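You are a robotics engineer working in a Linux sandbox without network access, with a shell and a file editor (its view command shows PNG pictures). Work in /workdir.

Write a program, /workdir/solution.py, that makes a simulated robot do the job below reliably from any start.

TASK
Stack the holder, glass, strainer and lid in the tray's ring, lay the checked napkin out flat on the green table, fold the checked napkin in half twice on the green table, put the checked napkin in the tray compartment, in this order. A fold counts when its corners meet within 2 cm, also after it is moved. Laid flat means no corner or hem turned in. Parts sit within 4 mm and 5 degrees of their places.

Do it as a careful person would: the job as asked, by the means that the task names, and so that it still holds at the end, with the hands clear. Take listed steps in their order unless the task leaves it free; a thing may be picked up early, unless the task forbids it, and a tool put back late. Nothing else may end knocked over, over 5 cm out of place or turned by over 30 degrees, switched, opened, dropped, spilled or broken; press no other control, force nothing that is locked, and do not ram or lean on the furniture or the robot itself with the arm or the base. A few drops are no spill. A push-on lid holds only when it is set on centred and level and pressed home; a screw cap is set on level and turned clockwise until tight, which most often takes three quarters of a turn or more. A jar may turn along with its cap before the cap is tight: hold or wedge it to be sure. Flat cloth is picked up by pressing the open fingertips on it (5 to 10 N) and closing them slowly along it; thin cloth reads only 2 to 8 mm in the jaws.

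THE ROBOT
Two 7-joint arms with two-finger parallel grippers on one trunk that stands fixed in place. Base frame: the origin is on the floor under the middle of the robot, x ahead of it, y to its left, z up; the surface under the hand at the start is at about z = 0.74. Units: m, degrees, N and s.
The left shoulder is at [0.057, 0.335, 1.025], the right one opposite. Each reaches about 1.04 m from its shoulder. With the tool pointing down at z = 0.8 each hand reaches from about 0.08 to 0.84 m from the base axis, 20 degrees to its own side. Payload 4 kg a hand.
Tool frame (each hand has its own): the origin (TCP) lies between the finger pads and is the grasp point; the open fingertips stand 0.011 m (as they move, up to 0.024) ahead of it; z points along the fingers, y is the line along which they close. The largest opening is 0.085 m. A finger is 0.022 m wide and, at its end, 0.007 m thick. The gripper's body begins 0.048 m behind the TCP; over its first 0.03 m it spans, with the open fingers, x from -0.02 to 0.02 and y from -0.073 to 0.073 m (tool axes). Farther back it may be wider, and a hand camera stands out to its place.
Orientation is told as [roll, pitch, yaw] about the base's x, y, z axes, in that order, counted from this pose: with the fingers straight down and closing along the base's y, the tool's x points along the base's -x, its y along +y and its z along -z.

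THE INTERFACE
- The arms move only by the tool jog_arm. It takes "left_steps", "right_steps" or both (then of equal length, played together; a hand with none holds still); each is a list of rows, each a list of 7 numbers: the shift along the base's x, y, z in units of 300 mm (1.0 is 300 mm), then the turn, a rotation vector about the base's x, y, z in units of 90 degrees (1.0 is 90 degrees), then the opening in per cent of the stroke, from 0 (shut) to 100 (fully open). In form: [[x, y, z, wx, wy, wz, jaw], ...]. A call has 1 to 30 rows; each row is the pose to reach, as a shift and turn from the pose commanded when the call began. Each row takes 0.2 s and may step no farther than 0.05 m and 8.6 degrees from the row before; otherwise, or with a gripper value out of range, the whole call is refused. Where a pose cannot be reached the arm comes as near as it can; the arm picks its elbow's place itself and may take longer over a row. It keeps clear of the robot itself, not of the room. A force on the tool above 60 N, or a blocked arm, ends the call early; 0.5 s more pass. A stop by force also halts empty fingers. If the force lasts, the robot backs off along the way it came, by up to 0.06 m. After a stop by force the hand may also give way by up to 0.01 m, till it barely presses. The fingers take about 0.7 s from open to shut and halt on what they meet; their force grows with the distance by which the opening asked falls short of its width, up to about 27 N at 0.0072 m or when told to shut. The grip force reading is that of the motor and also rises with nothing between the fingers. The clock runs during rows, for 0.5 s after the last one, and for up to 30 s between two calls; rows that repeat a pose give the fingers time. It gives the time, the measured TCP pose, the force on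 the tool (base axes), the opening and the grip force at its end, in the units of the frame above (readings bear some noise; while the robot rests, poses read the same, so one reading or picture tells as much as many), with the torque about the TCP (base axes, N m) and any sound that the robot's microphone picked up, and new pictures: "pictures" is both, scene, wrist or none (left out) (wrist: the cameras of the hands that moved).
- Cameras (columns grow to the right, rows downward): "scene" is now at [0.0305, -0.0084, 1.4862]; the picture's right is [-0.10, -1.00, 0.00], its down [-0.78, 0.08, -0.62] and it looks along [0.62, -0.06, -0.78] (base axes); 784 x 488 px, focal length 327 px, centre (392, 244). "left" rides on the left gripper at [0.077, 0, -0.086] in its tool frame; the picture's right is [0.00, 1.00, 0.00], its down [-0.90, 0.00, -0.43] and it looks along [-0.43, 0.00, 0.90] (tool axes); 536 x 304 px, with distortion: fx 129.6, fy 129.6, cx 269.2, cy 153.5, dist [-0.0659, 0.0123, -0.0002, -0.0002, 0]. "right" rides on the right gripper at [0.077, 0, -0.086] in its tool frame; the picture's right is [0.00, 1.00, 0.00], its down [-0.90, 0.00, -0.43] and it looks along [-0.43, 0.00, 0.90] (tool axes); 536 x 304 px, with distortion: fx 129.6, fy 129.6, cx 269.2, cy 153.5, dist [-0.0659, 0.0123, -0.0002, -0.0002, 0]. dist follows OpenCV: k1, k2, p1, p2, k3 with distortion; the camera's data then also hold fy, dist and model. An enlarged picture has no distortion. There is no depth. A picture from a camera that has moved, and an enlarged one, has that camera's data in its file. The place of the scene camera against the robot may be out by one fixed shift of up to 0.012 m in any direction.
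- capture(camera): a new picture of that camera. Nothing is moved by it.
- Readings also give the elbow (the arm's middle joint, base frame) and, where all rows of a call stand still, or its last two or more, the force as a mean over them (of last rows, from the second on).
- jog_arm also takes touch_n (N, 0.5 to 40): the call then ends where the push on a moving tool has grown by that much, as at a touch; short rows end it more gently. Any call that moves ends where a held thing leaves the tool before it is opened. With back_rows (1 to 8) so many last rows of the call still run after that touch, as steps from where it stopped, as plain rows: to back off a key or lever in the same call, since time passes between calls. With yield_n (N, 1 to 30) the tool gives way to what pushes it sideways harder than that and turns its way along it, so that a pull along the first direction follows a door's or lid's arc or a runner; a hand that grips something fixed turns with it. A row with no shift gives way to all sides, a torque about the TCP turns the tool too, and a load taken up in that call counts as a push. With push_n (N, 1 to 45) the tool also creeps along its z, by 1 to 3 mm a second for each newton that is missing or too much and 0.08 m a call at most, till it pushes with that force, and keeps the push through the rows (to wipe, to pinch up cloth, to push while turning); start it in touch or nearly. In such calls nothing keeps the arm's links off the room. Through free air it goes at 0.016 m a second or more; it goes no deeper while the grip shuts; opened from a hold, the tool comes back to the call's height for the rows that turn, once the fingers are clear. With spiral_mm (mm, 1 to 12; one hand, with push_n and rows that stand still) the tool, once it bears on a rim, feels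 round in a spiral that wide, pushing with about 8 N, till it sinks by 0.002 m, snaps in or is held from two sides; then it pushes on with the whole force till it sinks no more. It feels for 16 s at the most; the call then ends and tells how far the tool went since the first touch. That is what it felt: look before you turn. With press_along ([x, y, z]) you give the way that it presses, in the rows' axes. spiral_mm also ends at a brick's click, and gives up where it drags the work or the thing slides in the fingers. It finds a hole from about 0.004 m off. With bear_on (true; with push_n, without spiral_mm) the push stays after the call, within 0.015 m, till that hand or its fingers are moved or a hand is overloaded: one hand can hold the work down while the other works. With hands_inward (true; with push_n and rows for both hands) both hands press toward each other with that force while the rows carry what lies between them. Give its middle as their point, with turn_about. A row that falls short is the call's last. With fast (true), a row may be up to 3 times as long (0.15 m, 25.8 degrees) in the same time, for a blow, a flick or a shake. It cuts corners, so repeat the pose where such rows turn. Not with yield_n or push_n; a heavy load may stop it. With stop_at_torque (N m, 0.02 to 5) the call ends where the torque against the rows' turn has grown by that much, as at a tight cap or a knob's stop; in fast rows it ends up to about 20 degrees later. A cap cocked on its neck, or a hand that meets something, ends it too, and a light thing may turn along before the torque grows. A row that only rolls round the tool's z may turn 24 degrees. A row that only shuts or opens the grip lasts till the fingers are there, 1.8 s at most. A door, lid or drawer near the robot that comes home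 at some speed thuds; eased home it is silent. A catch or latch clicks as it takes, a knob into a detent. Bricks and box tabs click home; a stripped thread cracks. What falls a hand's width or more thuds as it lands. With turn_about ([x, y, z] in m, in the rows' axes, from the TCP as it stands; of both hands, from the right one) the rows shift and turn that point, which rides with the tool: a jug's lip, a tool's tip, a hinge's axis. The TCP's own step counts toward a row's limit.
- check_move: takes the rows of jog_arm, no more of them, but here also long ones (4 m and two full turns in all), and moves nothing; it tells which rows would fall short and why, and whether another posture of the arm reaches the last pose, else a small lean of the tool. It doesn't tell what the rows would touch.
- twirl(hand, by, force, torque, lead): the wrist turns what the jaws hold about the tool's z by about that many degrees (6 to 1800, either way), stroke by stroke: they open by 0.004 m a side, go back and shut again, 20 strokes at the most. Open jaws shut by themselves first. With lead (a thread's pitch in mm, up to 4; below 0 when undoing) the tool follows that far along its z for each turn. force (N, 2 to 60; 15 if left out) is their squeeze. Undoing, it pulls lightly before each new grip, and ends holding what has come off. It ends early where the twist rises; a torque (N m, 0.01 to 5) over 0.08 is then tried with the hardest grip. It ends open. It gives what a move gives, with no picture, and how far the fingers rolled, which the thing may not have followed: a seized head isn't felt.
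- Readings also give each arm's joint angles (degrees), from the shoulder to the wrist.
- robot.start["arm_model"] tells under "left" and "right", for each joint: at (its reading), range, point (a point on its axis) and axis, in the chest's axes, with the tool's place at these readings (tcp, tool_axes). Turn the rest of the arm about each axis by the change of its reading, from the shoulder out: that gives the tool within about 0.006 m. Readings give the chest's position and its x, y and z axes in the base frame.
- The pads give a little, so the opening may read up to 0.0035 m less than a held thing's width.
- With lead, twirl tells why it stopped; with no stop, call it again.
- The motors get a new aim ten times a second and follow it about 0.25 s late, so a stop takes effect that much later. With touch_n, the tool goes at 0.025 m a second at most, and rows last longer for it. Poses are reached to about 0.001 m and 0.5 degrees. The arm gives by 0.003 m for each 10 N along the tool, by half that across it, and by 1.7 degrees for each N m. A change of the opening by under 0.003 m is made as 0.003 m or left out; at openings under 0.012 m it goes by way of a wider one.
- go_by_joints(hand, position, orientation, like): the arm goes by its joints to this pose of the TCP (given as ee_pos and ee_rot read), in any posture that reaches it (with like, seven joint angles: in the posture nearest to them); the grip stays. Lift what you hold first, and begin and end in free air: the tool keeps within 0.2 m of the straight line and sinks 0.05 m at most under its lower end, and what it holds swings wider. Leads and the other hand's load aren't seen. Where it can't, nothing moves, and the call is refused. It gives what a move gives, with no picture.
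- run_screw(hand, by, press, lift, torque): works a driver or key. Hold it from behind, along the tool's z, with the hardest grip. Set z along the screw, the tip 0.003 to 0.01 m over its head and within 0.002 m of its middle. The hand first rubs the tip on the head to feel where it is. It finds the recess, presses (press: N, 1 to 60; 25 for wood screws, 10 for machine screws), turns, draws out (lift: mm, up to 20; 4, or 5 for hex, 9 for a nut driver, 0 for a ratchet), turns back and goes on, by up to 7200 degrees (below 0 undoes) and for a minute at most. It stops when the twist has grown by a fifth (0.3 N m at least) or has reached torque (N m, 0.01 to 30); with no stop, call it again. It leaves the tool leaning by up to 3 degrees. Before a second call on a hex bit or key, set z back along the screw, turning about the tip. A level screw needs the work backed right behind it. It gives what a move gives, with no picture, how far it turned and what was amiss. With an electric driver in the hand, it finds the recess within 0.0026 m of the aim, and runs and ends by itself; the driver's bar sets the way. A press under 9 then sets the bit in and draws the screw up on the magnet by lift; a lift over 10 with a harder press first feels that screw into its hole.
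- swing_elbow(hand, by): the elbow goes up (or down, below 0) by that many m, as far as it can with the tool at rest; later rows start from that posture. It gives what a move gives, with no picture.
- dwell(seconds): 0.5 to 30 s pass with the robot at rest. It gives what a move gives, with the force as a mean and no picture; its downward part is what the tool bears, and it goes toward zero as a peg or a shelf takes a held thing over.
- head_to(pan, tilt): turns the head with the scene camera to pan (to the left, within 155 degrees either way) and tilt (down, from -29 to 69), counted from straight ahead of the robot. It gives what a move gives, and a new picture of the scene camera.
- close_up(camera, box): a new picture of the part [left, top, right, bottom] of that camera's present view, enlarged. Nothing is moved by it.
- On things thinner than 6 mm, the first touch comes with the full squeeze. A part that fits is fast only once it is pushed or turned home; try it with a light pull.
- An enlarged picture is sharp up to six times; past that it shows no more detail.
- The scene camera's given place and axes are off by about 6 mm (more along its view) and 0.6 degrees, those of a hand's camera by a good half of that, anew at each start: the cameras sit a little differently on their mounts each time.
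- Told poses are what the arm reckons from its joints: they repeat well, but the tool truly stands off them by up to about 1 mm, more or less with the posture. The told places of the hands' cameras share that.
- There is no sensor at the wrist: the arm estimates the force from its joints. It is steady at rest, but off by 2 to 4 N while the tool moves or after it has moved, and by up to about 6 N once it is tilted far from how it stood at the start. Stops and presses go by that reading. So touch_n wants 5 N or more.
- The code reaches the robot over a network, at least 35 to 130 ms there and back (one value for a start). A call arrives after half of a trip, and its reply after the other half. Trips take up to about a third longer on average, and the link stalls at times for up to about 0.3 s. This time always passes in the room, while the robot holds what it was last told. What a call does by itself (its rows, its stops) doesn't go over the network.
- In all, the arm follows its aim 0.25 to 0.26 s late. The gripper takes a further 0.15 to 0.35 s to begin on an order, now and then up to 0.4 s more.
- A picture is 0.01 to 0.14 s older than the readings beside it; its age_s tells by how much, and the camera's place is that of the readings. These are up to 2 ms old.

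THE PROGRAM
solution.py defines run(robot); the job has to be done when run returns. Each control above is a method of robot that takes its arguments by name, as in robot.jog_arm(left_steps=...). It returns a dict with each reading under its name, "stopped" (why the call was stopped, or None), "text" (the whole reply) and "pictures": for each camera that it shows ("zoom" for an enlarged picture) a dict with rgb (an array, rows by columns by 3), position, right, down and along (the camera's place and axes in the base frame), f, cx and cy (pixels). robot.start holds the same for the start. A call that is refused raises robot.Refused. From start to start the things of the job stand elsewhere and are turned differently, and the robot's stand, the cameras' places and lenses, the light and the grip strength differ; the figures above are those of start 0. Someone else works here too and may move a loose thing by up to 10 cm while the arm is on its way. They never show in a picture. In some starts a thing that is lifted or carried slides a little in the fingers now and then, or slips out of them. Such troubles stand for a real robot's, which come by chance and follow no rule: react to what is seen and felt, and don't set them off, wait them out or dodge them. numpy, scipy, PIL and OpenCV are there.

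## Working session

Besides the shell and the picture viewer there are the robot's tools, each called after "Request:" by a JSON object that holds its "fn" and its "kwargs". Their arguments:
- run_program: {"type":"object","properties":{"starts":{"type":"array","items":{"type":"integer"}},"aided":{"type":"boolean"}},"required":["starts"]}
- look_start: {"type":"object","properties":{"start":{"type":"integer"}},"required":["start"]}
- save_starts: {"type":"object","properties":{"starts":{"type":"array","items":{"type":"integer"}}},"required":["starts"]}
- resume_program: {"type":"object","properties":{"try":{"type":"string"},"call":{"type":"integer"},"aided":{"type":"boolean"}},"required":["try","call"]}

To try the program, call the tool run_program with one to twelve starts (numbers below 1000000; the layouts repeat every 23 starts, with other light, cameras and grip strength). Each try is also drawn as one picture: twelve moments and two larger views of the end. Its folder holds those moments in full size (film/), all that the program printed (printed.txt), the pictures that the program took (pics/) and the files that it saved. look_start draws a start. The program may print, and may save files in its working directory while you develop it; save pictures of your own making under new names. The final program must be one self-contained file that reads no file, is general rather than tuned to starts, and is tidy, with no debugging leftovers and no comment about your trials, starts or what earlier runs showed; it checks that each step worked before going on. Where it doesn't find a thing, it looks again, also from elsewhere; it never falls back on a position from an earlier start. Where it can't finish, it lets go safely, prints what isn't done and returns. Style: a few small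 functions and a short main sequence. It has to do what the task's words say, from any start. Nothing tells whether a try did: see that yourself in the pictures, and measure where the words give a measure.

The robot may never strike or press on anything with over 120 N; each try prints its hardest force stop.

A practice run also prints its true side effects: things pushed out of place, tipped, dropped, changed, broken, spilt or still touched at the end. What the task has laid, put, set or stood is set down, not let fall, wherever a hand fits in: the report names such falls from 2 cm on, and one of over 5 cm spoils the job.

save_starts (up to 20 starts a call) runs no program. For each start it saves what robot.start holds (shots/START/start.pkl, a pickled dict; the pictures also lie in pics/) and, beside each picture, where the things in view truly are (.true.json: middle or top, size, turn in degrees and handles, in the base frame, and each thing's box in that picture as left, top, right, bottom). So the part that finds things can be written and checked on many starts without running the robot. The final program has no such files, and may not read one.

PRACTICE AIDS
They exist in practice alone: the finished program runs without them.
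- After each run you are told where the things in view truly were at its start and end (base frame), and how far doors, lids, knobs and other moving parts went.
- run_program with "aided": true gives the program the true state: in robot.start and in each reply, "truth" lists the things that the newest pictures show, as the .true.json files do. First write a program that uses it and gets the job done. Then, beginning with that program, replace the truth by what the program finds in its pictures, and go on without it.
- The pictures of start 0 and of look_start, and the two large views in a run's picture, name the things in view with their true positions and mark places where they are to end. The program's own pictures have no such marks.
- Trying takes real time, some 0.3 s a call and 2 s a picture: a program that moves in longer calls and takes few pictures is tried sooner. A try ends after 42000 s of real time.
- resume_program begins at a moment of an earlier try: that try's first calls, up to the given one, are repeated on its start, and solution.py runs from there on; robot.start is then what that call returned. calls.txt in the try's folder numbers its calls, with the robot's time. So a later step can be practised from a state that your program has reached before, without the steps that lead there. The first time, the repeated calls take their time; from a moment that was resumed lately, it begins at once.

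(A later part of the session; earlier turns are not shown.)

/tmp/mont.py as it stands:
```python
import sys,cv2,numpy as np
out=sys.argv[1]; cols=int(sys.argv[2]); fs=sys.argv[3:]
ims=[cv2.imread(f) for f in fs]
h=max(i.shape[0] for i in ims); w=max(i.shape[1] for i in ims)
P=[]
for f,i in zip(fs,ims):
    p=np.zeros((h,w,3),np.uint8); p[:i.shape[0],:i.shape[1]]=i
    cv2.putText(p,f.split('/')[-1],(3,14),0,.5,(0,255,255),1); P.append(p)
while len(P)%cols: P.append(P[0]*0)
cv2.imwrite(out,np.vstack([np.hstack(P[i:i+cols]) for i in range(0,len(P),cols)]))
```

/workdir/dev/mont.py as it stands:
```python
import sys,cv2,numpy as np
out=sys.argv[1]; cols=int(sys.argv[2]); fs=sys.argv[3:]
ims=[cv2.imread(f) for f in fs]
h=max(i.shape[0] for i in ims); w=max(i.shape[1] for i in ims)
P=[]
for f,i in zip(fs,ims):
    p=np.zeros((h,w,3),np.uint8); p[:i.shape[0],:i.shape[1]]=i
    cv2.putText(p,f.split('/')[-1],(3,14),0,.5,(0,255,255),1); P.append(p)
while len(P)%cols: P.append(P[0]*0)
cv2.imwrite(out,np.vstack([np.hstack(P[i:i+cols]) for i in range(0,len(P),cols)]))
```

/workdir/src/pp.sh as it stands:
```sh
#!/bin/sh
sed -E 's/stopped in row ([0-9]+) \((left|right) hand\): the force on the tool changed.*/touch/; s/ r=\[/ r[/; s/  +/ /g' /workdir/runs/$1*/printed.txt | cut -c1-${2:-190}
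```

```bash
cd /workdir/src; ./pp.sh 030_start47 260 | head -60
```

```text
tray [ 0.5295 0.1945 -0.3365] {'scene': array([ 0.0052, -0.0089, -0.0012, -0.0034, 0.0003, -0.0087]), 'left': array([ 0.0013, 0.0053, -0.0007, -0.0076, -0.0027, 0.0011])} ring [0.6395 0.1939 0.746 ] [0.6393 0.1945 0.746 ] 0.64218813
 NEAR stack left 0.009 t=17.6
22.8 start true [[0.485, 0.031, 0.741], [0.366, -0.135, 0.741], [0.649, -0.214, 0.741], [0.757, -0.072, 0.741]] sides [204. 294. 178. 291.] diag [295. 396.] top 0.779 open 0.57
 seen sides [201. 307. 184. 291.] area 0.559 err [[-4, -3], [-1, -1], [8, -17], [-3, -2]] checks [6.87, 10.7, 5.92, 10.4] sharp [8.0, 10.5, 8.8, 9.7]
dragged t=31.5 left p=[0.3656, 0.0139, 0.7671] r[-0.5, 17.9, 65.0] F=[2.1, -0.5, 6.8] w=0.0 g=29.1 
dragged t=31.5 right p=[0.3678, -0.2535, 0.767] r[-0.3, -12.3, 64.7] F=[2.0, 4.7, 5.4] w=0.0 g=30.7 
35.2 out true [[0.352, 0.04, 0.741], [0.348, -0.278, 0.748], [0.648, -0.211, 0.741], [0.664, 0.038, 0.741]] sides [318. 307. 250. 312.] diag [388. 447.] top 0.761 open 0.92
 seen sides [319. 319. 262. 311.] area 0.920 err [[-3, -1], [-2, -2], [12, -15], [-3, -1]] checks [10.77, 10.67, 8.85, 10.56] sharp [9.0, 9.6, 7.5, 10.9]
dragged t=43.1 left p=[0.5925, -0.0342, 0.7671] r[0.0, 18.0, 90.1] F=[1.2, 1.4, 5.2] w=0.0 g=29.6 
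dragged t=43.1 right p=[0.594, -0.1628, 0.7674] r[-0.4, -12.0, 89.9] F=[1.3, -1.0, 6.5] w=0.0 g=30.1 
48.1 in true [[0.352, 0.04, 0.741], [0.348, -0.278, 0.748], [0.655, -0.221, 0.741], [0.652, 0.029, 0.741]] sides [318. 312. 250. 300.] diag [400. 432.] top 0.771 open 0.88
 seen sides [320. 313. 249. 301.] area 0.878 err [[-3, -1], [-2, -3], [-2, -2], [-2, -3]] checks [10.77, 10.82, 8.49, 10.56] sharp [9.0, 9.9, 9.8, 10.8]
 NEAR stack left 0.036 t=50.5
 NEAR stack left 0.040 t=51.8
 NEAR stack left 0.039 t=52.9
 NEAR stack left 0.030 t=54.1
dragged t=55.5 left p=[0.6546, 0.0134, 0.7666] r[-0.2, 18.4, 90.8] F=[-3.8, -0.9, 6.5] w=0.0 g=29.4 
dragged t=55.5 right p=[0.6554, -0.2536, 0.7673] r[-0.3, -12.2, 91.3] F=[-1.6, 5.2, 8.5] w=0.0 g=30.5 
 NEAR stack left 0.030 t=55.5
60.5 out true [[0.363, 0.032, 0.741], [0.354, -0.279, 0.747], [0.67, -0.279, 0.741], [0.674, 0.037, 0.741]] sides [311. 316. 316. 311.] diag [437. 450.] top 0.747 open 0.98
 seen sides [313. 316. 316. 310.] area 0.980 err [[-1, -1], [-1, -3], [-1, -3], [-2, -2]] checks [10.71, 10.67, 10.73, 10.56] sharp [8.7, 10.0, 9.6, 10.1]
halfway [0.0012 0. 0. ] [-0.0031 -0. 0. ] -0.17511999569783127 -0.19556506584541947
pinched t=68.7 left p=[0.5203, 0.0166, 0.767] r[0.3, 12.0, 88.0] F=[1.0, -0.4, 10.1] w=0.002 g=30.4 
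pinched t=68.7 right p=[0.5086, -0.2746, 0.7671] r[0.7, -11.9, 88.0] F=[-1.0, 1.6, 9.6] w=0.0017 g=37.5 
68.7 pinched true [[0.385, 0.04, 0.741], [0.37, -0.28, 0.747], [0.644, -0.289, 0.741], [0.658, 0.029, 0.741]] sides [320. 274. 318. 273.] diag [419. 422.] top 0.754 open 0.87
 along [[-136.0, -140.0, 134.0, 137.0], [-133.0, -138.0, 136.0, 140.0]] aim [np.float64(2.8), np.float64(0.4)]
 SHORT [0.519 0.0181 0.939 ]
swung t=71.0 left p=[0.5168, 0.0191, 0.9326] r[0.4, 11.8, 88.0] F=[-1.0, -1.7, -1.0] w=0.002 g=37.9 
71.0 hang true [[0.521, 0.034, 0.77], [0.499, -0.281, 0.766], [0.499, -0.281, 0.775], [0.519, 0.029, 0.764]] sides [316. 9. 311. 8.] diag [316. 311.] top 0.919 open 0.1
84.1 fold1 true [[0.347, -0.112, 0.741], [0.664, -0.117, 0.745], [0.669, -0.101, 0.742], [0.35, -0.117, 0.741]] sides [317. 17. 319. 6.] diag [322. 314.] top 0.76 open 0.49
 seen sides [156. 317. 145. 327.] area 0.486 err [[9, 151], [-2, 0], [1, -3], [13, 125]] checks [5.42, 10.68, 5.12, 11.27] sharp [8.6, 8.0, 11.2, 12.0]
ends (array([0.5108, 0.0345, 0.741 ]), array([ 0.5035, -0.1201, 0.741 ])) [ 0.9989 -0.0473 0. ]
pinched t=93.2 left p=[0.5107, 0.0302, 0.7671] r[-0.2, 13.8, 87.2] F=[-1.0, 0.6, 8.7] w=0.0036 g=12.5 
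pinched t=93.2 right p=[0.5055, -0.111, 0.7677] r[0.0, -11.9, 86.9] F=[-1.2, 2.0, 7.7] w=0.002 g=11.2 
93.2 pinched true [[0.366, -0.116, 0.741], [0.646, -0.121, 0.743], [0.664, -0.092, 0.741], [0.368, -0.117, 0.741]] sides [280. 34. 297. 2.] diag [299. 278.] top 0.764 open 0.45
 along [[-138.0, 142.0, 159.0, -136.0], [-139.0, 141.0, 157.0, -137.0]] aim [np.float64(0.1), np.float64(1.6)]
95.4 hang true [[0.502, -0.122, 0.771], [0.519, -0.119, 0.772], [0.521, -0.045, 0.741], [0.473, -0.051, 0.741]] sides [17. 80. 48. 82.] diag [85. 88.] top 0.928 open 0.08
105.0 fold2 true [[0.601, -0.128, 0.741], [0.612, -0.113, 0.744], [0.64, -0.017, 0.752], [0.61, -0.036, 0.741]] sides [ 19. 100. 37. 92.] diag [118. 77.] top 0.775 open 0.29
 seen sides [158. 149. 158. 171.] area 0.284 err [[-150, 73], [-138, 8], [0, -2], [-8, 59]] checks [5.38, 5.04, 5.53, 5.35] sharp [9.0, 9.5, 7.0, 7.3]
pinched t=114.2 left p=[0.4819, 0.023, 0.7678] r[0.3, 16.1, 91.1] F=[-2.5, -0.8, 8.3] w=0.0039 g=14.4 
pinched t=114.2 right p=[0.4839, -0.1033, 0.769] r[0.3, -10.1, 90.8] F=[-4.6, 1.5, 11.5] w=0.0073 g=18.1 
114.2 pinched true [[0.6, -0.126, 0.741], [0.591, -0.114, 0.747], [0.64, -0.008, 0.753], [0.611, -0.026, 0.741]] sides [ 16. 117. 36. 101.] diag [125. 90.] top 0.773 open 0.26
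 SHORT [ 0.5637 -0.102 0.9641]
swung t=117.4 right p=[0.5634, -0.1035, 0.9572] r[-0.1, -9.6, 90.7] F=[-0.2, 2.2, -0.4] w=0.0017 g=37.3 
117.4 hang true [[0.555, -0.097, 0.783], [0.58, -0.117, 0.814], [0.561, -0.013, 0.762], [0.531, -0.017, 0.766]] sides [ 45. 118. 31. 85.] diag [ 87. 121.] top 0.952 open 0.1
131.7 end true [[0.544, 0.129, 0.751], [0.523, 0.104, 0.749], [0.553, 0.235, 0.768], [0.541, 0.221, 0.747]] sides [ 33. 136. 28. 92.] diag [108. 118.] top 0.774 open 0.29
real 1209.168039560318
```

View /workdir/runs/030_start46/film.png

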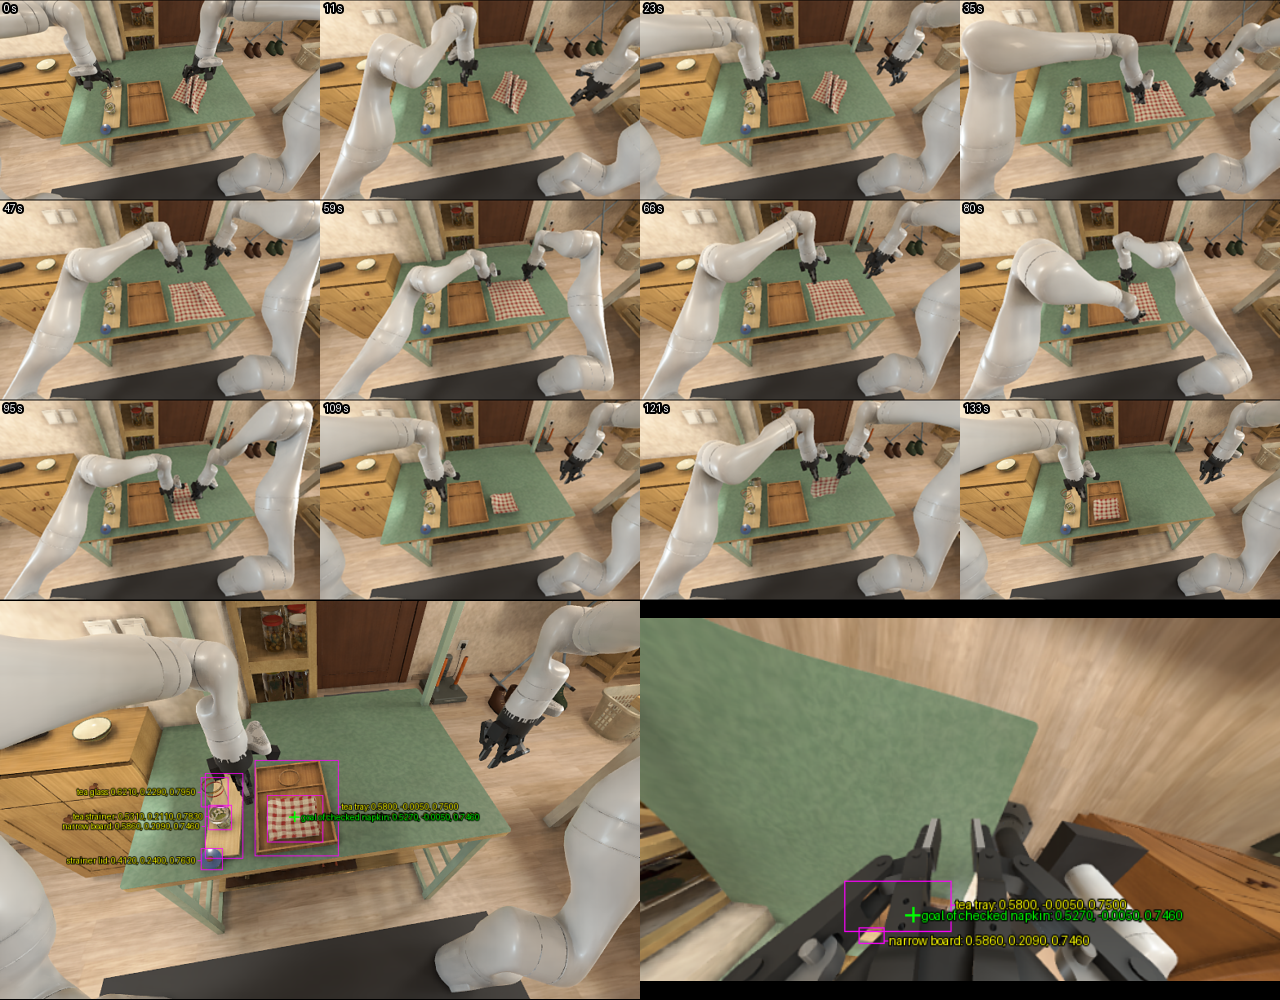

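```bash
cd /workdir/src; cat dd.py; cd /workdir/runs/030_start46/pics; python3 /workdir/dev/mont.py /tmp/b.png 3 020_zoom.png 030_zoom.png 040_zoom.png 050_zoom.png 058_zoom.png 059_zoom.png 060_zoom.png 069_zoom.png 077_zoom.png 078_zoom.png 087_zoom.png 106_zoom.png; python3 -c "
from PIL import Image; print(Image.open('/tmp/b.png').size, Image.open('059_zoom.png').size, Image.open('020_zoom.png').size)"
```

```text
import pickle,cv2,numpy as np,glob
def unpack(d):
    d=dict(d); d['rgb']=cv2.imdecode(d.pop('png'),cv2.IMREAD_UNCHANGED); return d
def load(path):
    o=pickle.load(open(path,'rb')); o['views']={k:unpack(v) for k,v in o['views'].items()}; o['start']={k:unpack(v) for k,v in o['start'].items()}
    return o
def mont(ims,cols,out,size=(536,306)):
    P=[cv2.resize(i,size,interpolation=cv2.INTER_AREA) for i in ims]
    while len(P)%cols: P.append(P[0]*0)
    cv2.imwrite(out,np.vstack([np.hstack(P[i:i+cols]) for i in range(0,len(P),cols)])[:,:,::-1])
def calibrated(f,ns):
    o=load(f); V=o['views']; g={'scene':ns['table_green'](o['start']['scene']),'left':ns['table_green'](V['full'])}
    vs={'scene':[ns['View'](V['tray'],g['scene'])],'left':[ns['View'](V[k],g['left']) for k in V if k.startswith('cal')]}
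    tray,fix=ns['fit_tray'](vs,True)
    W={k:ns['View'](v,g[v['cam']],fix[v['cam']]) for k,v in V.items()}
    return o,tray,W
(2352, 1952) (536, 306) (784, 488)
```

View /tmp/b.png

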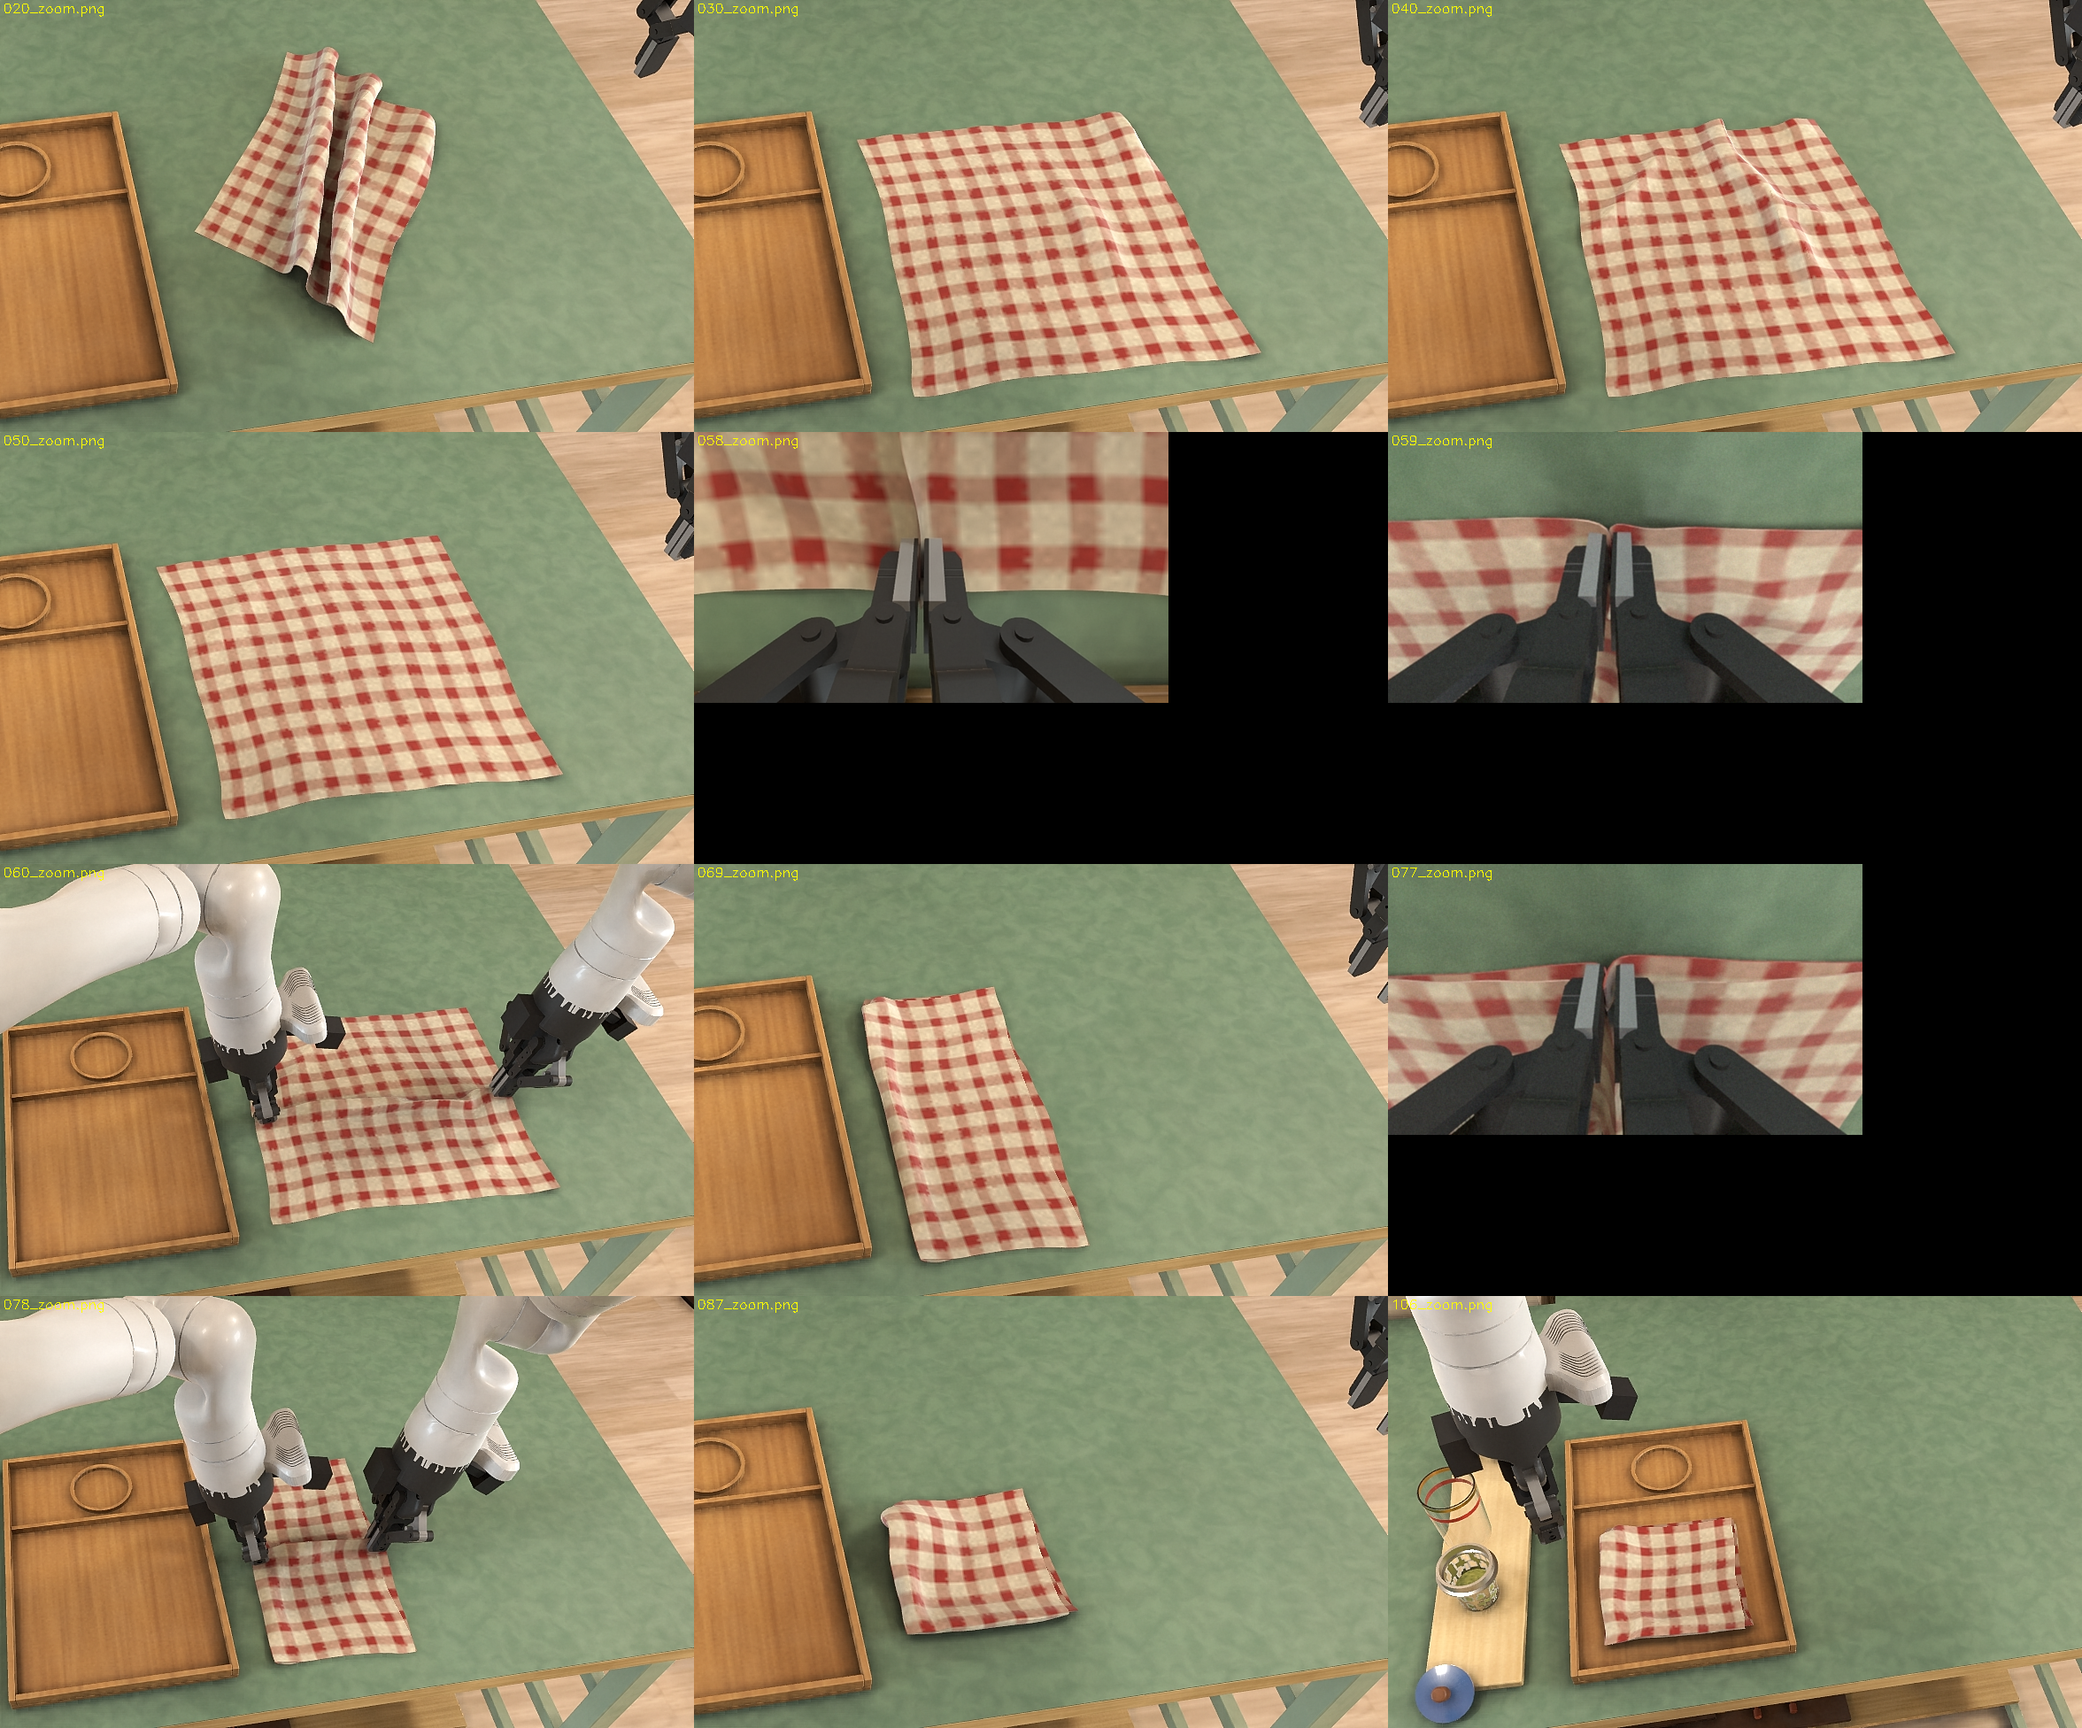

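```bash
cd /workdir/src; ./pp.sh 026_start25 250 | grep -v NEAR | head -30; ./pp.sh 027_start25 250 | grep -v NEAR| head -20; ./pp.sh 028_start25 250 | grep -v NEAR| head -20; ./pp.sh 029_start25 250 | grep -v NEAR| head -20; ./pp.sh 025_start26 250 | grep -v NEAR | head -14
```

```text
tray [0.63 0.0448 0.1852] {'scene': array([-0.005 , -0.0017, 0.0057, 0.0089, -0.0046, -0.0068]), 'left': array([-0.0039, 0.0042, -0.0033, -0.003 , 0.0012, 0.0024])} ring [0.74 0.0451 0.746 ] [0.7391 0.0442 0.746 ] 0.6821136
front 0.42400000000000027 -0.07377626945528323 {'name': 'green table', 'top': [0.765, -0.04, 0.74], 'size': [1.14, 0.68], 'yaw': -90.0}
21.9 start true [[0.567, -0.177], [0.437, -0.3], [0.71, -0.409], [0.832, -0.28]] sides [179. 294. 178. 284.] diag [273. 396.] top 0.779 open 0.56
 seen sides [190. 305. 188. 284.] area 0.543 err [[5.0, 11.0], [1.0, -1.0], [6.0, -17.0], [0.0, 1.0]]
hover t=27.4 left p=[0.5749, -0.1924, 0.8108] r[-2.0, 18.7, 64.0] F=[0.6, 0.9, -0.8] w=0.0 g=31.0 q=[30.8, 71.0, -29.1, 34.8, 10.3, 70.2, 73.2] stop=None
hover t=27.4 right p=[0.4729, -0.2894, 0.811] r[0.1, -12.2, 64.9] F=[1.9, 1.0, -1.2] w=0.0 g=32.5 q=[-10.0, 32.5, -9.6, 116.5, -13.5, 27.3, -101.2] stop=None
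pressed t=29.6 left p=[0.577, -0.191, 0.7672] r[-2.3, 18.8, 64.4] F=[-0.3, 0.5, 5.7] w=0.0 g=30.8 q=[30.2, 73.6, -28.7, 37.5, 10.6, 64.9, 73.7] stop=None
pressed t=29.6 right p=[0.4734, -0.2897, 0.7664] r[-0.1, -11.7, 65.0] F=[0.7, 1.0, 8.9] w=0.0 g=32.3 q=[-9.4, 38.6, -9.5, 117.7, -14.3, 20.0, -99.5] stop=None
dragged t=32.0 left p=[0.471, -0.1399, 0.767] r[-2.7, 19.1, 64.3] F=[1.6, -3.9, 3.5] w=0.0 g=31.0 q=[25.2, 58.8, -29.4, 76.3, 10.7, 41.2, 67.9] stop=None
dragged t=32.0 right p=[0.4719, -0.4034, 0.7664] r[0.1, -12.1, 65.4] F=[0.7, 8.1, 6.7] w=0.0 g=32.2 q=[-26.7, 40.1, -10.7, 113.8, -11.9, 25.8, -85.4] stop=None
35.7 near true [[0.448, -0.107], [0.434, -0.418], [0.717, -0.406], [0.759, -0.125]] sides [311. 283. 284. 312.] diag [402. 438.] top 0.764 open 0.9
 seen sides [311. 299. 296. 312.] area 0.886 err [[0.0, -1.0], [3.0, -1.0], [18.0, -15.0], [1.0, -1.0]]
hover t=41.0 left p=[0.7353, -0.1502, 0.8112] r[-21.1, 16.9, 81.0] F=[1.3, 0.5, 0.6] w=0.0 g=30.6 q=[27.9, 69.9, -19.3, 37.9, 15.2, 47.6, 57.6] stop=None
hover t=41.0 right p=[0.7196, -0.3929, 0.8112] r[-1.9, -6.0, 85.2] F=[1.8, 1.5, -0.4] w=0.0 g=31.8 q=[-11.2, 59.9, -7.2, 52.6, 0.2, 66.1, -87.4] stop=None
pressed t=44.0 left p=[0.7369, -0.1473, 0.7672] r[-21.4, 16.5, 80.9] F=[-0.1, -0.1, 3.7] w=0.0 g=30.4 q=[27.9, 72.9, -18.5, 39.4, 15.7, 43.0, 57.5] stop=None
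pressed t=44.0 right p=[0.7205, -0.3919, 0.7658] r[-2.1, -6.0, 85.7] F=[-0.5, -0.3, 5.5] w=0.0 g=32.0 q=[-11.5, 63.3, -8.3, 54.1, 1.5, 61.1, -87.2] stop=None
dragged t=45.4 left p=[0.7593, -0.1388, 0.7669] r[-21.5, 16.8, 80.7] F=[-0.6, -2.3, 5.6] w=0.0 g=30.6 q=[26.8, 75.8, -19.7, 32.7, 15.1, 46.6, 60.8] stop=None
dragged t=45.4 right p=[0.7653, -0.4021, 0.7656] r[-1.9, -6.0, 85.8] F=[-1.8, 2.6, 8.3] w=0.0 g=31.7 q=[-10.5, 71.6, -7.5, 34.6, 1.0, 72.5, -86.3] stop=None
50.6 far true [[0.471, -0.113], [0.452, -0.42], [0.765, -0.429], [0.782, -0.12]] sides [308. 313. 309. 311.] diag [432. 446.] top 0.75 open 0.96
 seen sides [308. 318. 309. 313.] area 0.943 err [[-0.0, -1.0], [3.0, -2.0], [8.0, -0.0], [1.0, -0.0]]
slack 0.010694502402433359
hover t=55.4 left p=[0.6301, -0.1491, 0.8117] r[-2.6, 8.2, 87.3] F=[-0.1, 0.2, -0.7] w=0.0 g=31.2 q=[35.2, 71.1, -12.7, 27.9, 7.1, 74.5, 52.4] stop=None
hover t=55.4 right p=[0.6152, -0.4, 0.8097] r[-0.2, -6.1, 87.7] F=[0.1, -0.3, 1.7] w=0.0 g=32.0 q=[-15.1, 48.3, -8.1, 79.1, 0.0, 53.5, -82.6] stop=None
pressed t=58.3 left p=[0.6285, -0.1493, 0.7663] r[-3.7, 8.5, 87.1] F=[-0.8, 1.7, 5.9] w=0.0 g=30.9 q=[34.9, 72.1, -12.4, 34.3, 7.6, 66.2, 52.0] stop=None
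pressed t=58.3 right p=[0.6152, -0.4006, 0.7655] r[-0.3, -6.0, 87.7] F=[-0.7, 2.0, 8.7] w=0.0 g=32.4 q=[-14.7, 52.2, -7.4, 80.6, -0.2, 48.1, -82.0] stop=None
dragged t=59.1 left p=[0.6284, -0.1457, 0.7662] r[-3.7, 8.7, 87.0] F=[-0.2, -2.4, 5.9] w=0.0 g=30.7 q=[34.5, 71.5, -12.5, 35.9, 7.6, 65.1, 52.3] stop=None
dragged t=59.1 right p=[0.6159, -0.4046, 0.7656] r[-0.4, -6.1, 87.8] F=[0.2, 2.9, 7.3] w=0.0 g=31.7 q=[-15.2, 52.2, -7.5, 80.4, -0.2, 48.1, -81.5] stop=None
63.8 middle true [[0.471, -0.113], [0.452, -0.42], [0.767, -0.43], [0.783, -0.12]] sides [308. 315. 310. 312.] diag [434. 447.] top 0.749 open 0.97
 seen sides [308. 319. 308. 314.] area 0.948 err [[-0.0, -2.0], [3.0, -2.0], [7.0, 1.0], [2.0, -1.0]]
real 366.1084418296814
65.0 flat true [[0.471, -0.113], [0.452, -0.42], [0.767, -0.43], [0.783, -0.12]] sides [308. 315. 310. 312.] diag [434. 447.] top 0.749 open 0.97
 seen sides [309. 318. 309. 313.] area 0.972 err [[1.0, -1.0], [3.0, -2.0], [7.0, 1.0], [1.0, -1.0]]
halfway [-0.0008 0. 0. ] [-0.0038 0.0001 0. ]
hover t=69.5 left p=[0.6265, -0.131, 0.8101] r[-0.2, 12.1, 86.9] F=[0.9, 0.7, 0.0] w=0.036 g=0.1 q=[30.5, 68.3, -16.0, 36.0, 5.1, 69.7, 55.9] stop=None
hover t=69.5 right p=[0.6117, -0.4199, 0.8096] r[-0.2, -12.0, 87.0] F=[-0.5, 1.5, 0.1] w=0.036 g=0.1 q=[-20.9, 49.6, -9.3, 77.7, -5.8, 55.6, -75.0] stop=None
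pinched t=75.2 left p=[0.6265, -0.1317, 0.7669] r[-0.1, 12.2, 86.9] F=[-0.8, -1.1, 6.7] w=0.0025 g=7.6 q=[30.4, 71.1, -15.9, 37.8, 5.3, 65.2, 56.4] stop=None
pinched t=75.2 right p=[0.6109, -0.4216, 0.7664] r[-0.4, -11.9, 86.9] F=[-0.2, 0.7, 6.5] w=0.0025 g=5.3 q=[-20.8, 53.2, -8.8, 79.2, -6.1, 50.2, -73.8] stop=None
75.2 pinched true [[0.489, -0.109, 0.741], [0.47, -0.425, 0.745], [0.751, -0.434, 0.741], [0.765, -0.123, 0.741]] sides [317. 281. 311. 276.] diag [417. 422.] top 0.758 open 0.89
 along [[-139.0, -141.0, 140.0, 138.0], [-138.0, -141.0, 140.0, 138.0]] aim [np.float64(0.3), np.float64(0.2)]
swung t=77.2 left p=[0.6243, -0.1272, 0.932] r[-4.6, 15.0, 86.0] F=[0.0, 0.0, -0.9] w=0.0022 g=7.1 q=[29.4, 57.1, -17.2, 39.1, 4.7, 72.6, 55.0] stop=None
swung t=77.2 right p=[0.6104, -0.4223, 0.9355] r[0.1, -11.8, 87.3] F=[1.5, -0.8, -1.0] w=0.0022 g=4.6 q=[-19.8, 41.0, -7.4, 68.9, -7.0, 73.0, -76.4] stop=None
77.2 hang true [[0.633, -0.12, 0.766], [0.598, -0.429, 0.768], [0.601, -0.427, 0.77], [0.634, -0.12, 0.764]] sides [311. 4. 309. 2.] diag [309. 311.] top 0.923 open 0.08
swung t=82.3 left p=[0.4639, -0.1206, 0.7747] r[20.6, 11.4, -175.9] F=[-0.3, -0.5, -0.2] w=0.0022 g=6.7 q=[44.5, 46.3, -1.5, 98.7, -18.4, 12.7, -30.1] stop=None
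swung t=82.3 right p=[0.7508, -0.1275, 0.7756] r[4.5, 6.3, 178.2] F=[1.5, -0.3, 1.1] w=0.0022 g=4.4 q=[15.2, 70.6, -14.5, 36.3, 21.3, 70.7, -28.3] stop=None
88.3 fold1 true [[0.449, -0.266], [0.764, -0.27], [0.764, -0.262], [0.454, -0.27]] sides [315. 8. 310. 6.] diag [315. 310.] top 0.757 open 0.51
 seen sides [153. 317. 151. 314.] area 0.503 err [[9.0, 149.0], [-0.0, 0.0], [7.0, -3.0], [8.0, 140.0]]
hover t=91.9 left p=[0.6135, -0.1265, 0.8062] r[-0.1, 20.2, 89.0] F=[0.2, 1.2, 1.0] w=0.0634 g=0.1 q=[25.1, 63.0, -18.8, 52.4, -0.5, 55.0, 58.9] stop=None
hover t=91.9 right p=[0.6106, -0.2532, 0.8047] r[-0.3, -10.4, 89.1] F=[1.2, -1.1, -0.5] w=0.0634 g=0.3 q=[-1.1, 47.3, -5.6, 82.9, -8.3, 49.2, -88.2] stop=None
pinched t=98.0 left p=[0.6135, -0.1274, 0.7676] r[0.2, 20.2, 88.9] F=[-0.7, -1.3, 8.4] w=0.0014 g=40.0 q=[25.1, 66.3, -18.9, 52.7, -0.2, 51.9, 59.9] stop=None
pinched t=98.0 right p=[0.6125, -0.2511, 0.7673] r[0.0, -9.9, 89.3] F=[1.7, 2.1, 4.1] w=0.0025 g=41.7 q=[-0.3, 51.2, -4.9, 82.9, -8.6, 45.7, -87.5] stop=None
89.6 fold1 true [[0.449, -0.266], [0.764, -0.27], [0.764, -0.262], [0.454, -0.27]] sides [315. 8. 310. 6.] diag [315. 310.] top 0.757 open 0.51
 seen sides [152. 317. 150. 317.] area 0.503 err [[7.0, 149.0], [-0.0, 0.0], [7.0, -3.0], [9.0, 139.0]]
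[ 0.6106 -0.2715 0.741 ] [ 0.9998 -0.0196 0. ]
(array([ 0.6111, -0.1139, 0.741 ]), array([ 0.608 , -0.2734, 0.741 ]))
hover t=94.8 left p=[0.6112, -0.1173, 0.8091] r[0.1, 13.9, 89.1] F=[0.9, 1.3, -0.9] w=0.0421 g=0.0 
hover t=94.8 right p=[0.6088, -0.2624, 0.8076] r[0.0, -11.9, 88.8] F=[-0.1, 0.6, -0.4] w=0.0421 g=0.0 
pinched t=99.8 left p=[0.6126, -0.1188, 0.7668] r[-0.2, 14.0, 89.1] F=[0.8, -0.1, 7.6] w=0.0032 g=6.5 
pinched t=99.8 right p=[0.6103, -0.2645, 0.7668] r[0.3, -12.0, 88.8] F=[2.7, -0.6, 7.8] w=0.0029 g=11.7 
99.8 pinched true [[0.469, -0.268, 0.741], [0.749, -0.271, 0.747], [0.749, -0.262, 0.747], [0.468, -0.267, 0.741]] sides [280. 9. 281. 1.] diag [280. 281.] top 0.768 open 0.45
 along [[-141.0, 139.0, 139.0, -142.0], [-141.0, 139.0, 139.0, -142.0]] aim [np.float64(1.7), np.float64(2.0)]
swung t=102.5 left p=[0.6109, -0.1153, 0.9313] r[-0.2, 14.3, 88.7] F=[0.9, 0.5, -0.5] w=0.0032 g=7.0 
swung t=102.5 right p=[0.6078, -0.2658, 0.9327] r[0.5, -12.0, 88.8] F=[1.2, 0.8, -0.5] w=0.0029 g=12.4 
102.5 hang true [[0.598, -0.267, 0.767], [0.614, -0.268, 0.765], [0.616, -0.256, 0.765], [0.598, -0.268, 0.762]] sides [16. 12. 22. 5.] diag [21. 16.] top 0.924 open 0.06
swung t=106.0 left p=[0.4841, -0.116, 0.7763] r[-25.8, 12.6, 83.6] F=[1.0, 0.9, -0.9] w=0.0032 g=6.4 
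swung t=106.0 right p=[0.4832, -0.2666, 0.7753] r[-25.3, -10.6, 95.2] F=[1.7, 0.6, 1.3] w=0.0029 g=12.7 
106.0 laid true [[0.626, -0.266, 0.741], [0.635, -0.269, 0.748], [0.635, -0.259, 0.748], [0.636, -0.264, 0.741]] sides [12. 10. 9. 10.] diag [13. 9.] top 0.769 open 0.26
111.4 fold2 true [[0.626, -0.267], [0.635, -0.269], [0.635, -0.259], [0.636, -0.264]] sides [12. 10. 9. 10.] diag [14. 9.] top 0.766 open 0.27
 seen sides [158. 153. 146. 161.] area 0.250 err [[-140.0, 151.0], [-138.0, -6.0], [5.0, -7.0], [12.0, 134.0]]
real 188.31311655044556
112.6 fold2 true [[0.626, -0.267], [0.635, -0.269], [0.635, -0.259], [0.636, -0.264]] sides [12. 10. 9. 10.] diag [14. 9.] top 0.766 open 0.27
 seen sides [158. 153. 146. 161.] area 0.250 err [[-140.0, 151.0], [-138.0, -6.0], [5.0, -7.0], [12.0, 134.0]]
hover t=116.7 left p=[0.4878, -0.131, 0.8097] r[-0.2, 16.1, 90.4] F=[0.0, 0.1, 0.1] w=0.0421 g=0.1 
hover t=116.7 right p=[0.4881, -0.2595, 0.8078] r[0.1, -10.2, 90.5] F=[1.3, 1.2, 0.2] w=0.0428 g=0.1 
pinched t=122.1 left p=[0.5097, -0.1312, 0.7683] r[-0.1, 15.8, 90.6] F=[-0.1, -0.1, 7.0] w=0.005 g=6.0 
pinched t=122.1 right p=[0.5108, -0.2591, 0.7677] r[0.0, -10.0, 90.6] F=[-2.4, 1.1, 9.5] w=0.0036 g=39.7 
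122.1 pinched true [[0.637, -0.261, 0.741], [0.649, -0.26, 0.748], [0.648, -0.251, 0.748], [0.647, -0.258, 0.741]] sides [14. 9. 10. 10.] diag [16. 8.] top 0.768 open 0.23
swung t=124.2 left p=[0.5885, -0.1272, 0.9571] r[0.3, 16.0, 90.7] F=[0.4, -0.2, -1.2] w=0.0029 g=40.0 
swung t=124.2 right p=[0.5899, -0.2588, 0.959] r[0.6, -10.0, 90.5] F=[0.2, 1.1, -0.1] w=0.0036 g=40.0 
124.2 hang true [[0.586, -0.27, 0.793], [0.597, -0.265, 0.793], [0.599, -0.255, 0.793], [0.586, -0.274, 0.792]] sides [12. 10. 23. 4.] diag [20. 14.] top 0.949 open 0.06
swung t=126.8 left p=[0.6723, 0.1107, 0.9435] r[0.0, 15.8, 90.0] F=[0.0, 0.9, -0.3] w=0.0029 g=40.0 
swung t=126.8 right p=[0.6733, -0.0195, 0.9444] r[-1.2, -10.6, 90.4] F=[0.6, -0.8, 0.3] w=0.0036 g=40.2 
126.8 over true [[0.661, -0.029, 0.778], [0.672, -0.024, 0.778], [0.675, -0.014, 0.778], [0.663, -0.034, 0.778]] sides [12. 10. 23. 5.] diag [21. 13.] top 0.935 open 0.08
swung t=129.3 left p=[0.4989, 0.1112, 0.7822] r[-20.7, 15.2, 84.7] F=[1.3, -0.5, -0.6] w=0.0029 g=40.3 
swung t=129.3 right p=[0.4996, -0.0201, 0.7831] r[-20.0, -9.6, 93.6] F=[0.9, 1.8, 0.6] w=0.0036 g=39.9 
129.3 laid true [[0.648, -0.029, 0.747], [0.65, -0.026, 0.754], [0.65, -0.013, 0.754], [0.648, -0.031, 0.748]] sides [ 8. 13. 19. 2.] diag [18. 8.] top 0.774 open 0.25
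136.5 end true [[0.648, -0.029, 0.747], [0.65, -0.026, 0.753], [0.65, -0.013, 0.753], [0.648, -0.031, 0.748]] sides [ 7. 13. 19. 2.] diag [17. 7.] top 0.765 open 0.26
real 312.63562083244324
tray [ 0.579 0.095 -0.1709] {'scene': array([-0.0033, 0.0014, 0.0117, 0.0047, -0.0035, 0.004 ]), 'left': array([ 0.0004, 0.0005, 0.0043, -0.0037, 0.0018, 0.0002])} ring [0.689 0.0946 0.746 ] [0.6886 0.0958 0.746 ] 0.65208334
18.2 found holder mid [0.7181 0.3538 0.7698] tilt 3.2 score 0.31 handle -33 | true ([0.725, 0.345, 0.781], 0, -28.0)
18.2 found glass mid [0.639 0.3344 0.8001] tilt 45.2 score 0.41 | true ([0.616, 0.324, 0.795], 0, -86.0)
18.2 found strainer mid [0.5355 0.3214 0.7793] tilt 0.5 score 0.46 | true ([0.533, 0.319, 0.783], 0, -86.0)
18.2 found lid mid [0.4546 0.353 0.753 ] tilt 1.8 score 0.43 | true ([0.447, 0.345, 0.766], 0, 120.0)
22.7 approach holder mid [0.7122 0.3506 0.777 ] tilt 2.2 score 0.44 handle -30 | true ([0.725, 0.345, 0.781], 0, -28.0)
24.2 approach holder mid [0.7124 0.3503 0.7769] tilt 2.0 score 0.41 handle -30 | true ([0.725, 0.345, 0.781], 0, -28.0)
gripped t=29.9 left p=[0.7108, 0.3509, 0.792] r[0.1, 17.0, 159.2] F=[-0.1, -1.0, 0.2] w=0.0641 g=38.0 q=[-14.0, 52.4, -15.8, 78.3, 8.4, 35.2, 20.4] stop=None
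34.0 in hand holder mid [0.6875 0.0954 0.7936] tilt 0.9 score 0.38 handle -39 off [-1.3756 -0.5996 -0.4342] | true ([0.699, 0.087, 0.797], 2, -39.0)
touched t=38.2 left p=[0.6885, 0.0965, 0.787] r[0.3, 15.0, 149.4] F=[-0.6, 0.5, 1.6] w=0.0641 g=38.5 q=[11.7, 55.0, -14.1, 72.4, 12.9, 39.4, 3.2] stop=touch
 short of home [0.0004 0.0002 0.0011]
40.5 placed holder mid [0.6881 0.096 0.7716] tilt 1.9 score 0.47 handle -39 off [-0.0905 -0.4944 1.646 ] | true ([0.7, 0.088, 0.775], 0, -39.0)
40.5 found glass mid [0.6405 0.3326 0.7941] tilt 40.9 score 0.45 | true ([0.616, 0.324, 0.795], 0, -86.0)
40.5 found strainer mid [0.5336 0.3201 0.7817] tilt 0.2 score 0.46 | true ([0.533, 0.319, 0.783], 0, -86.0)
```

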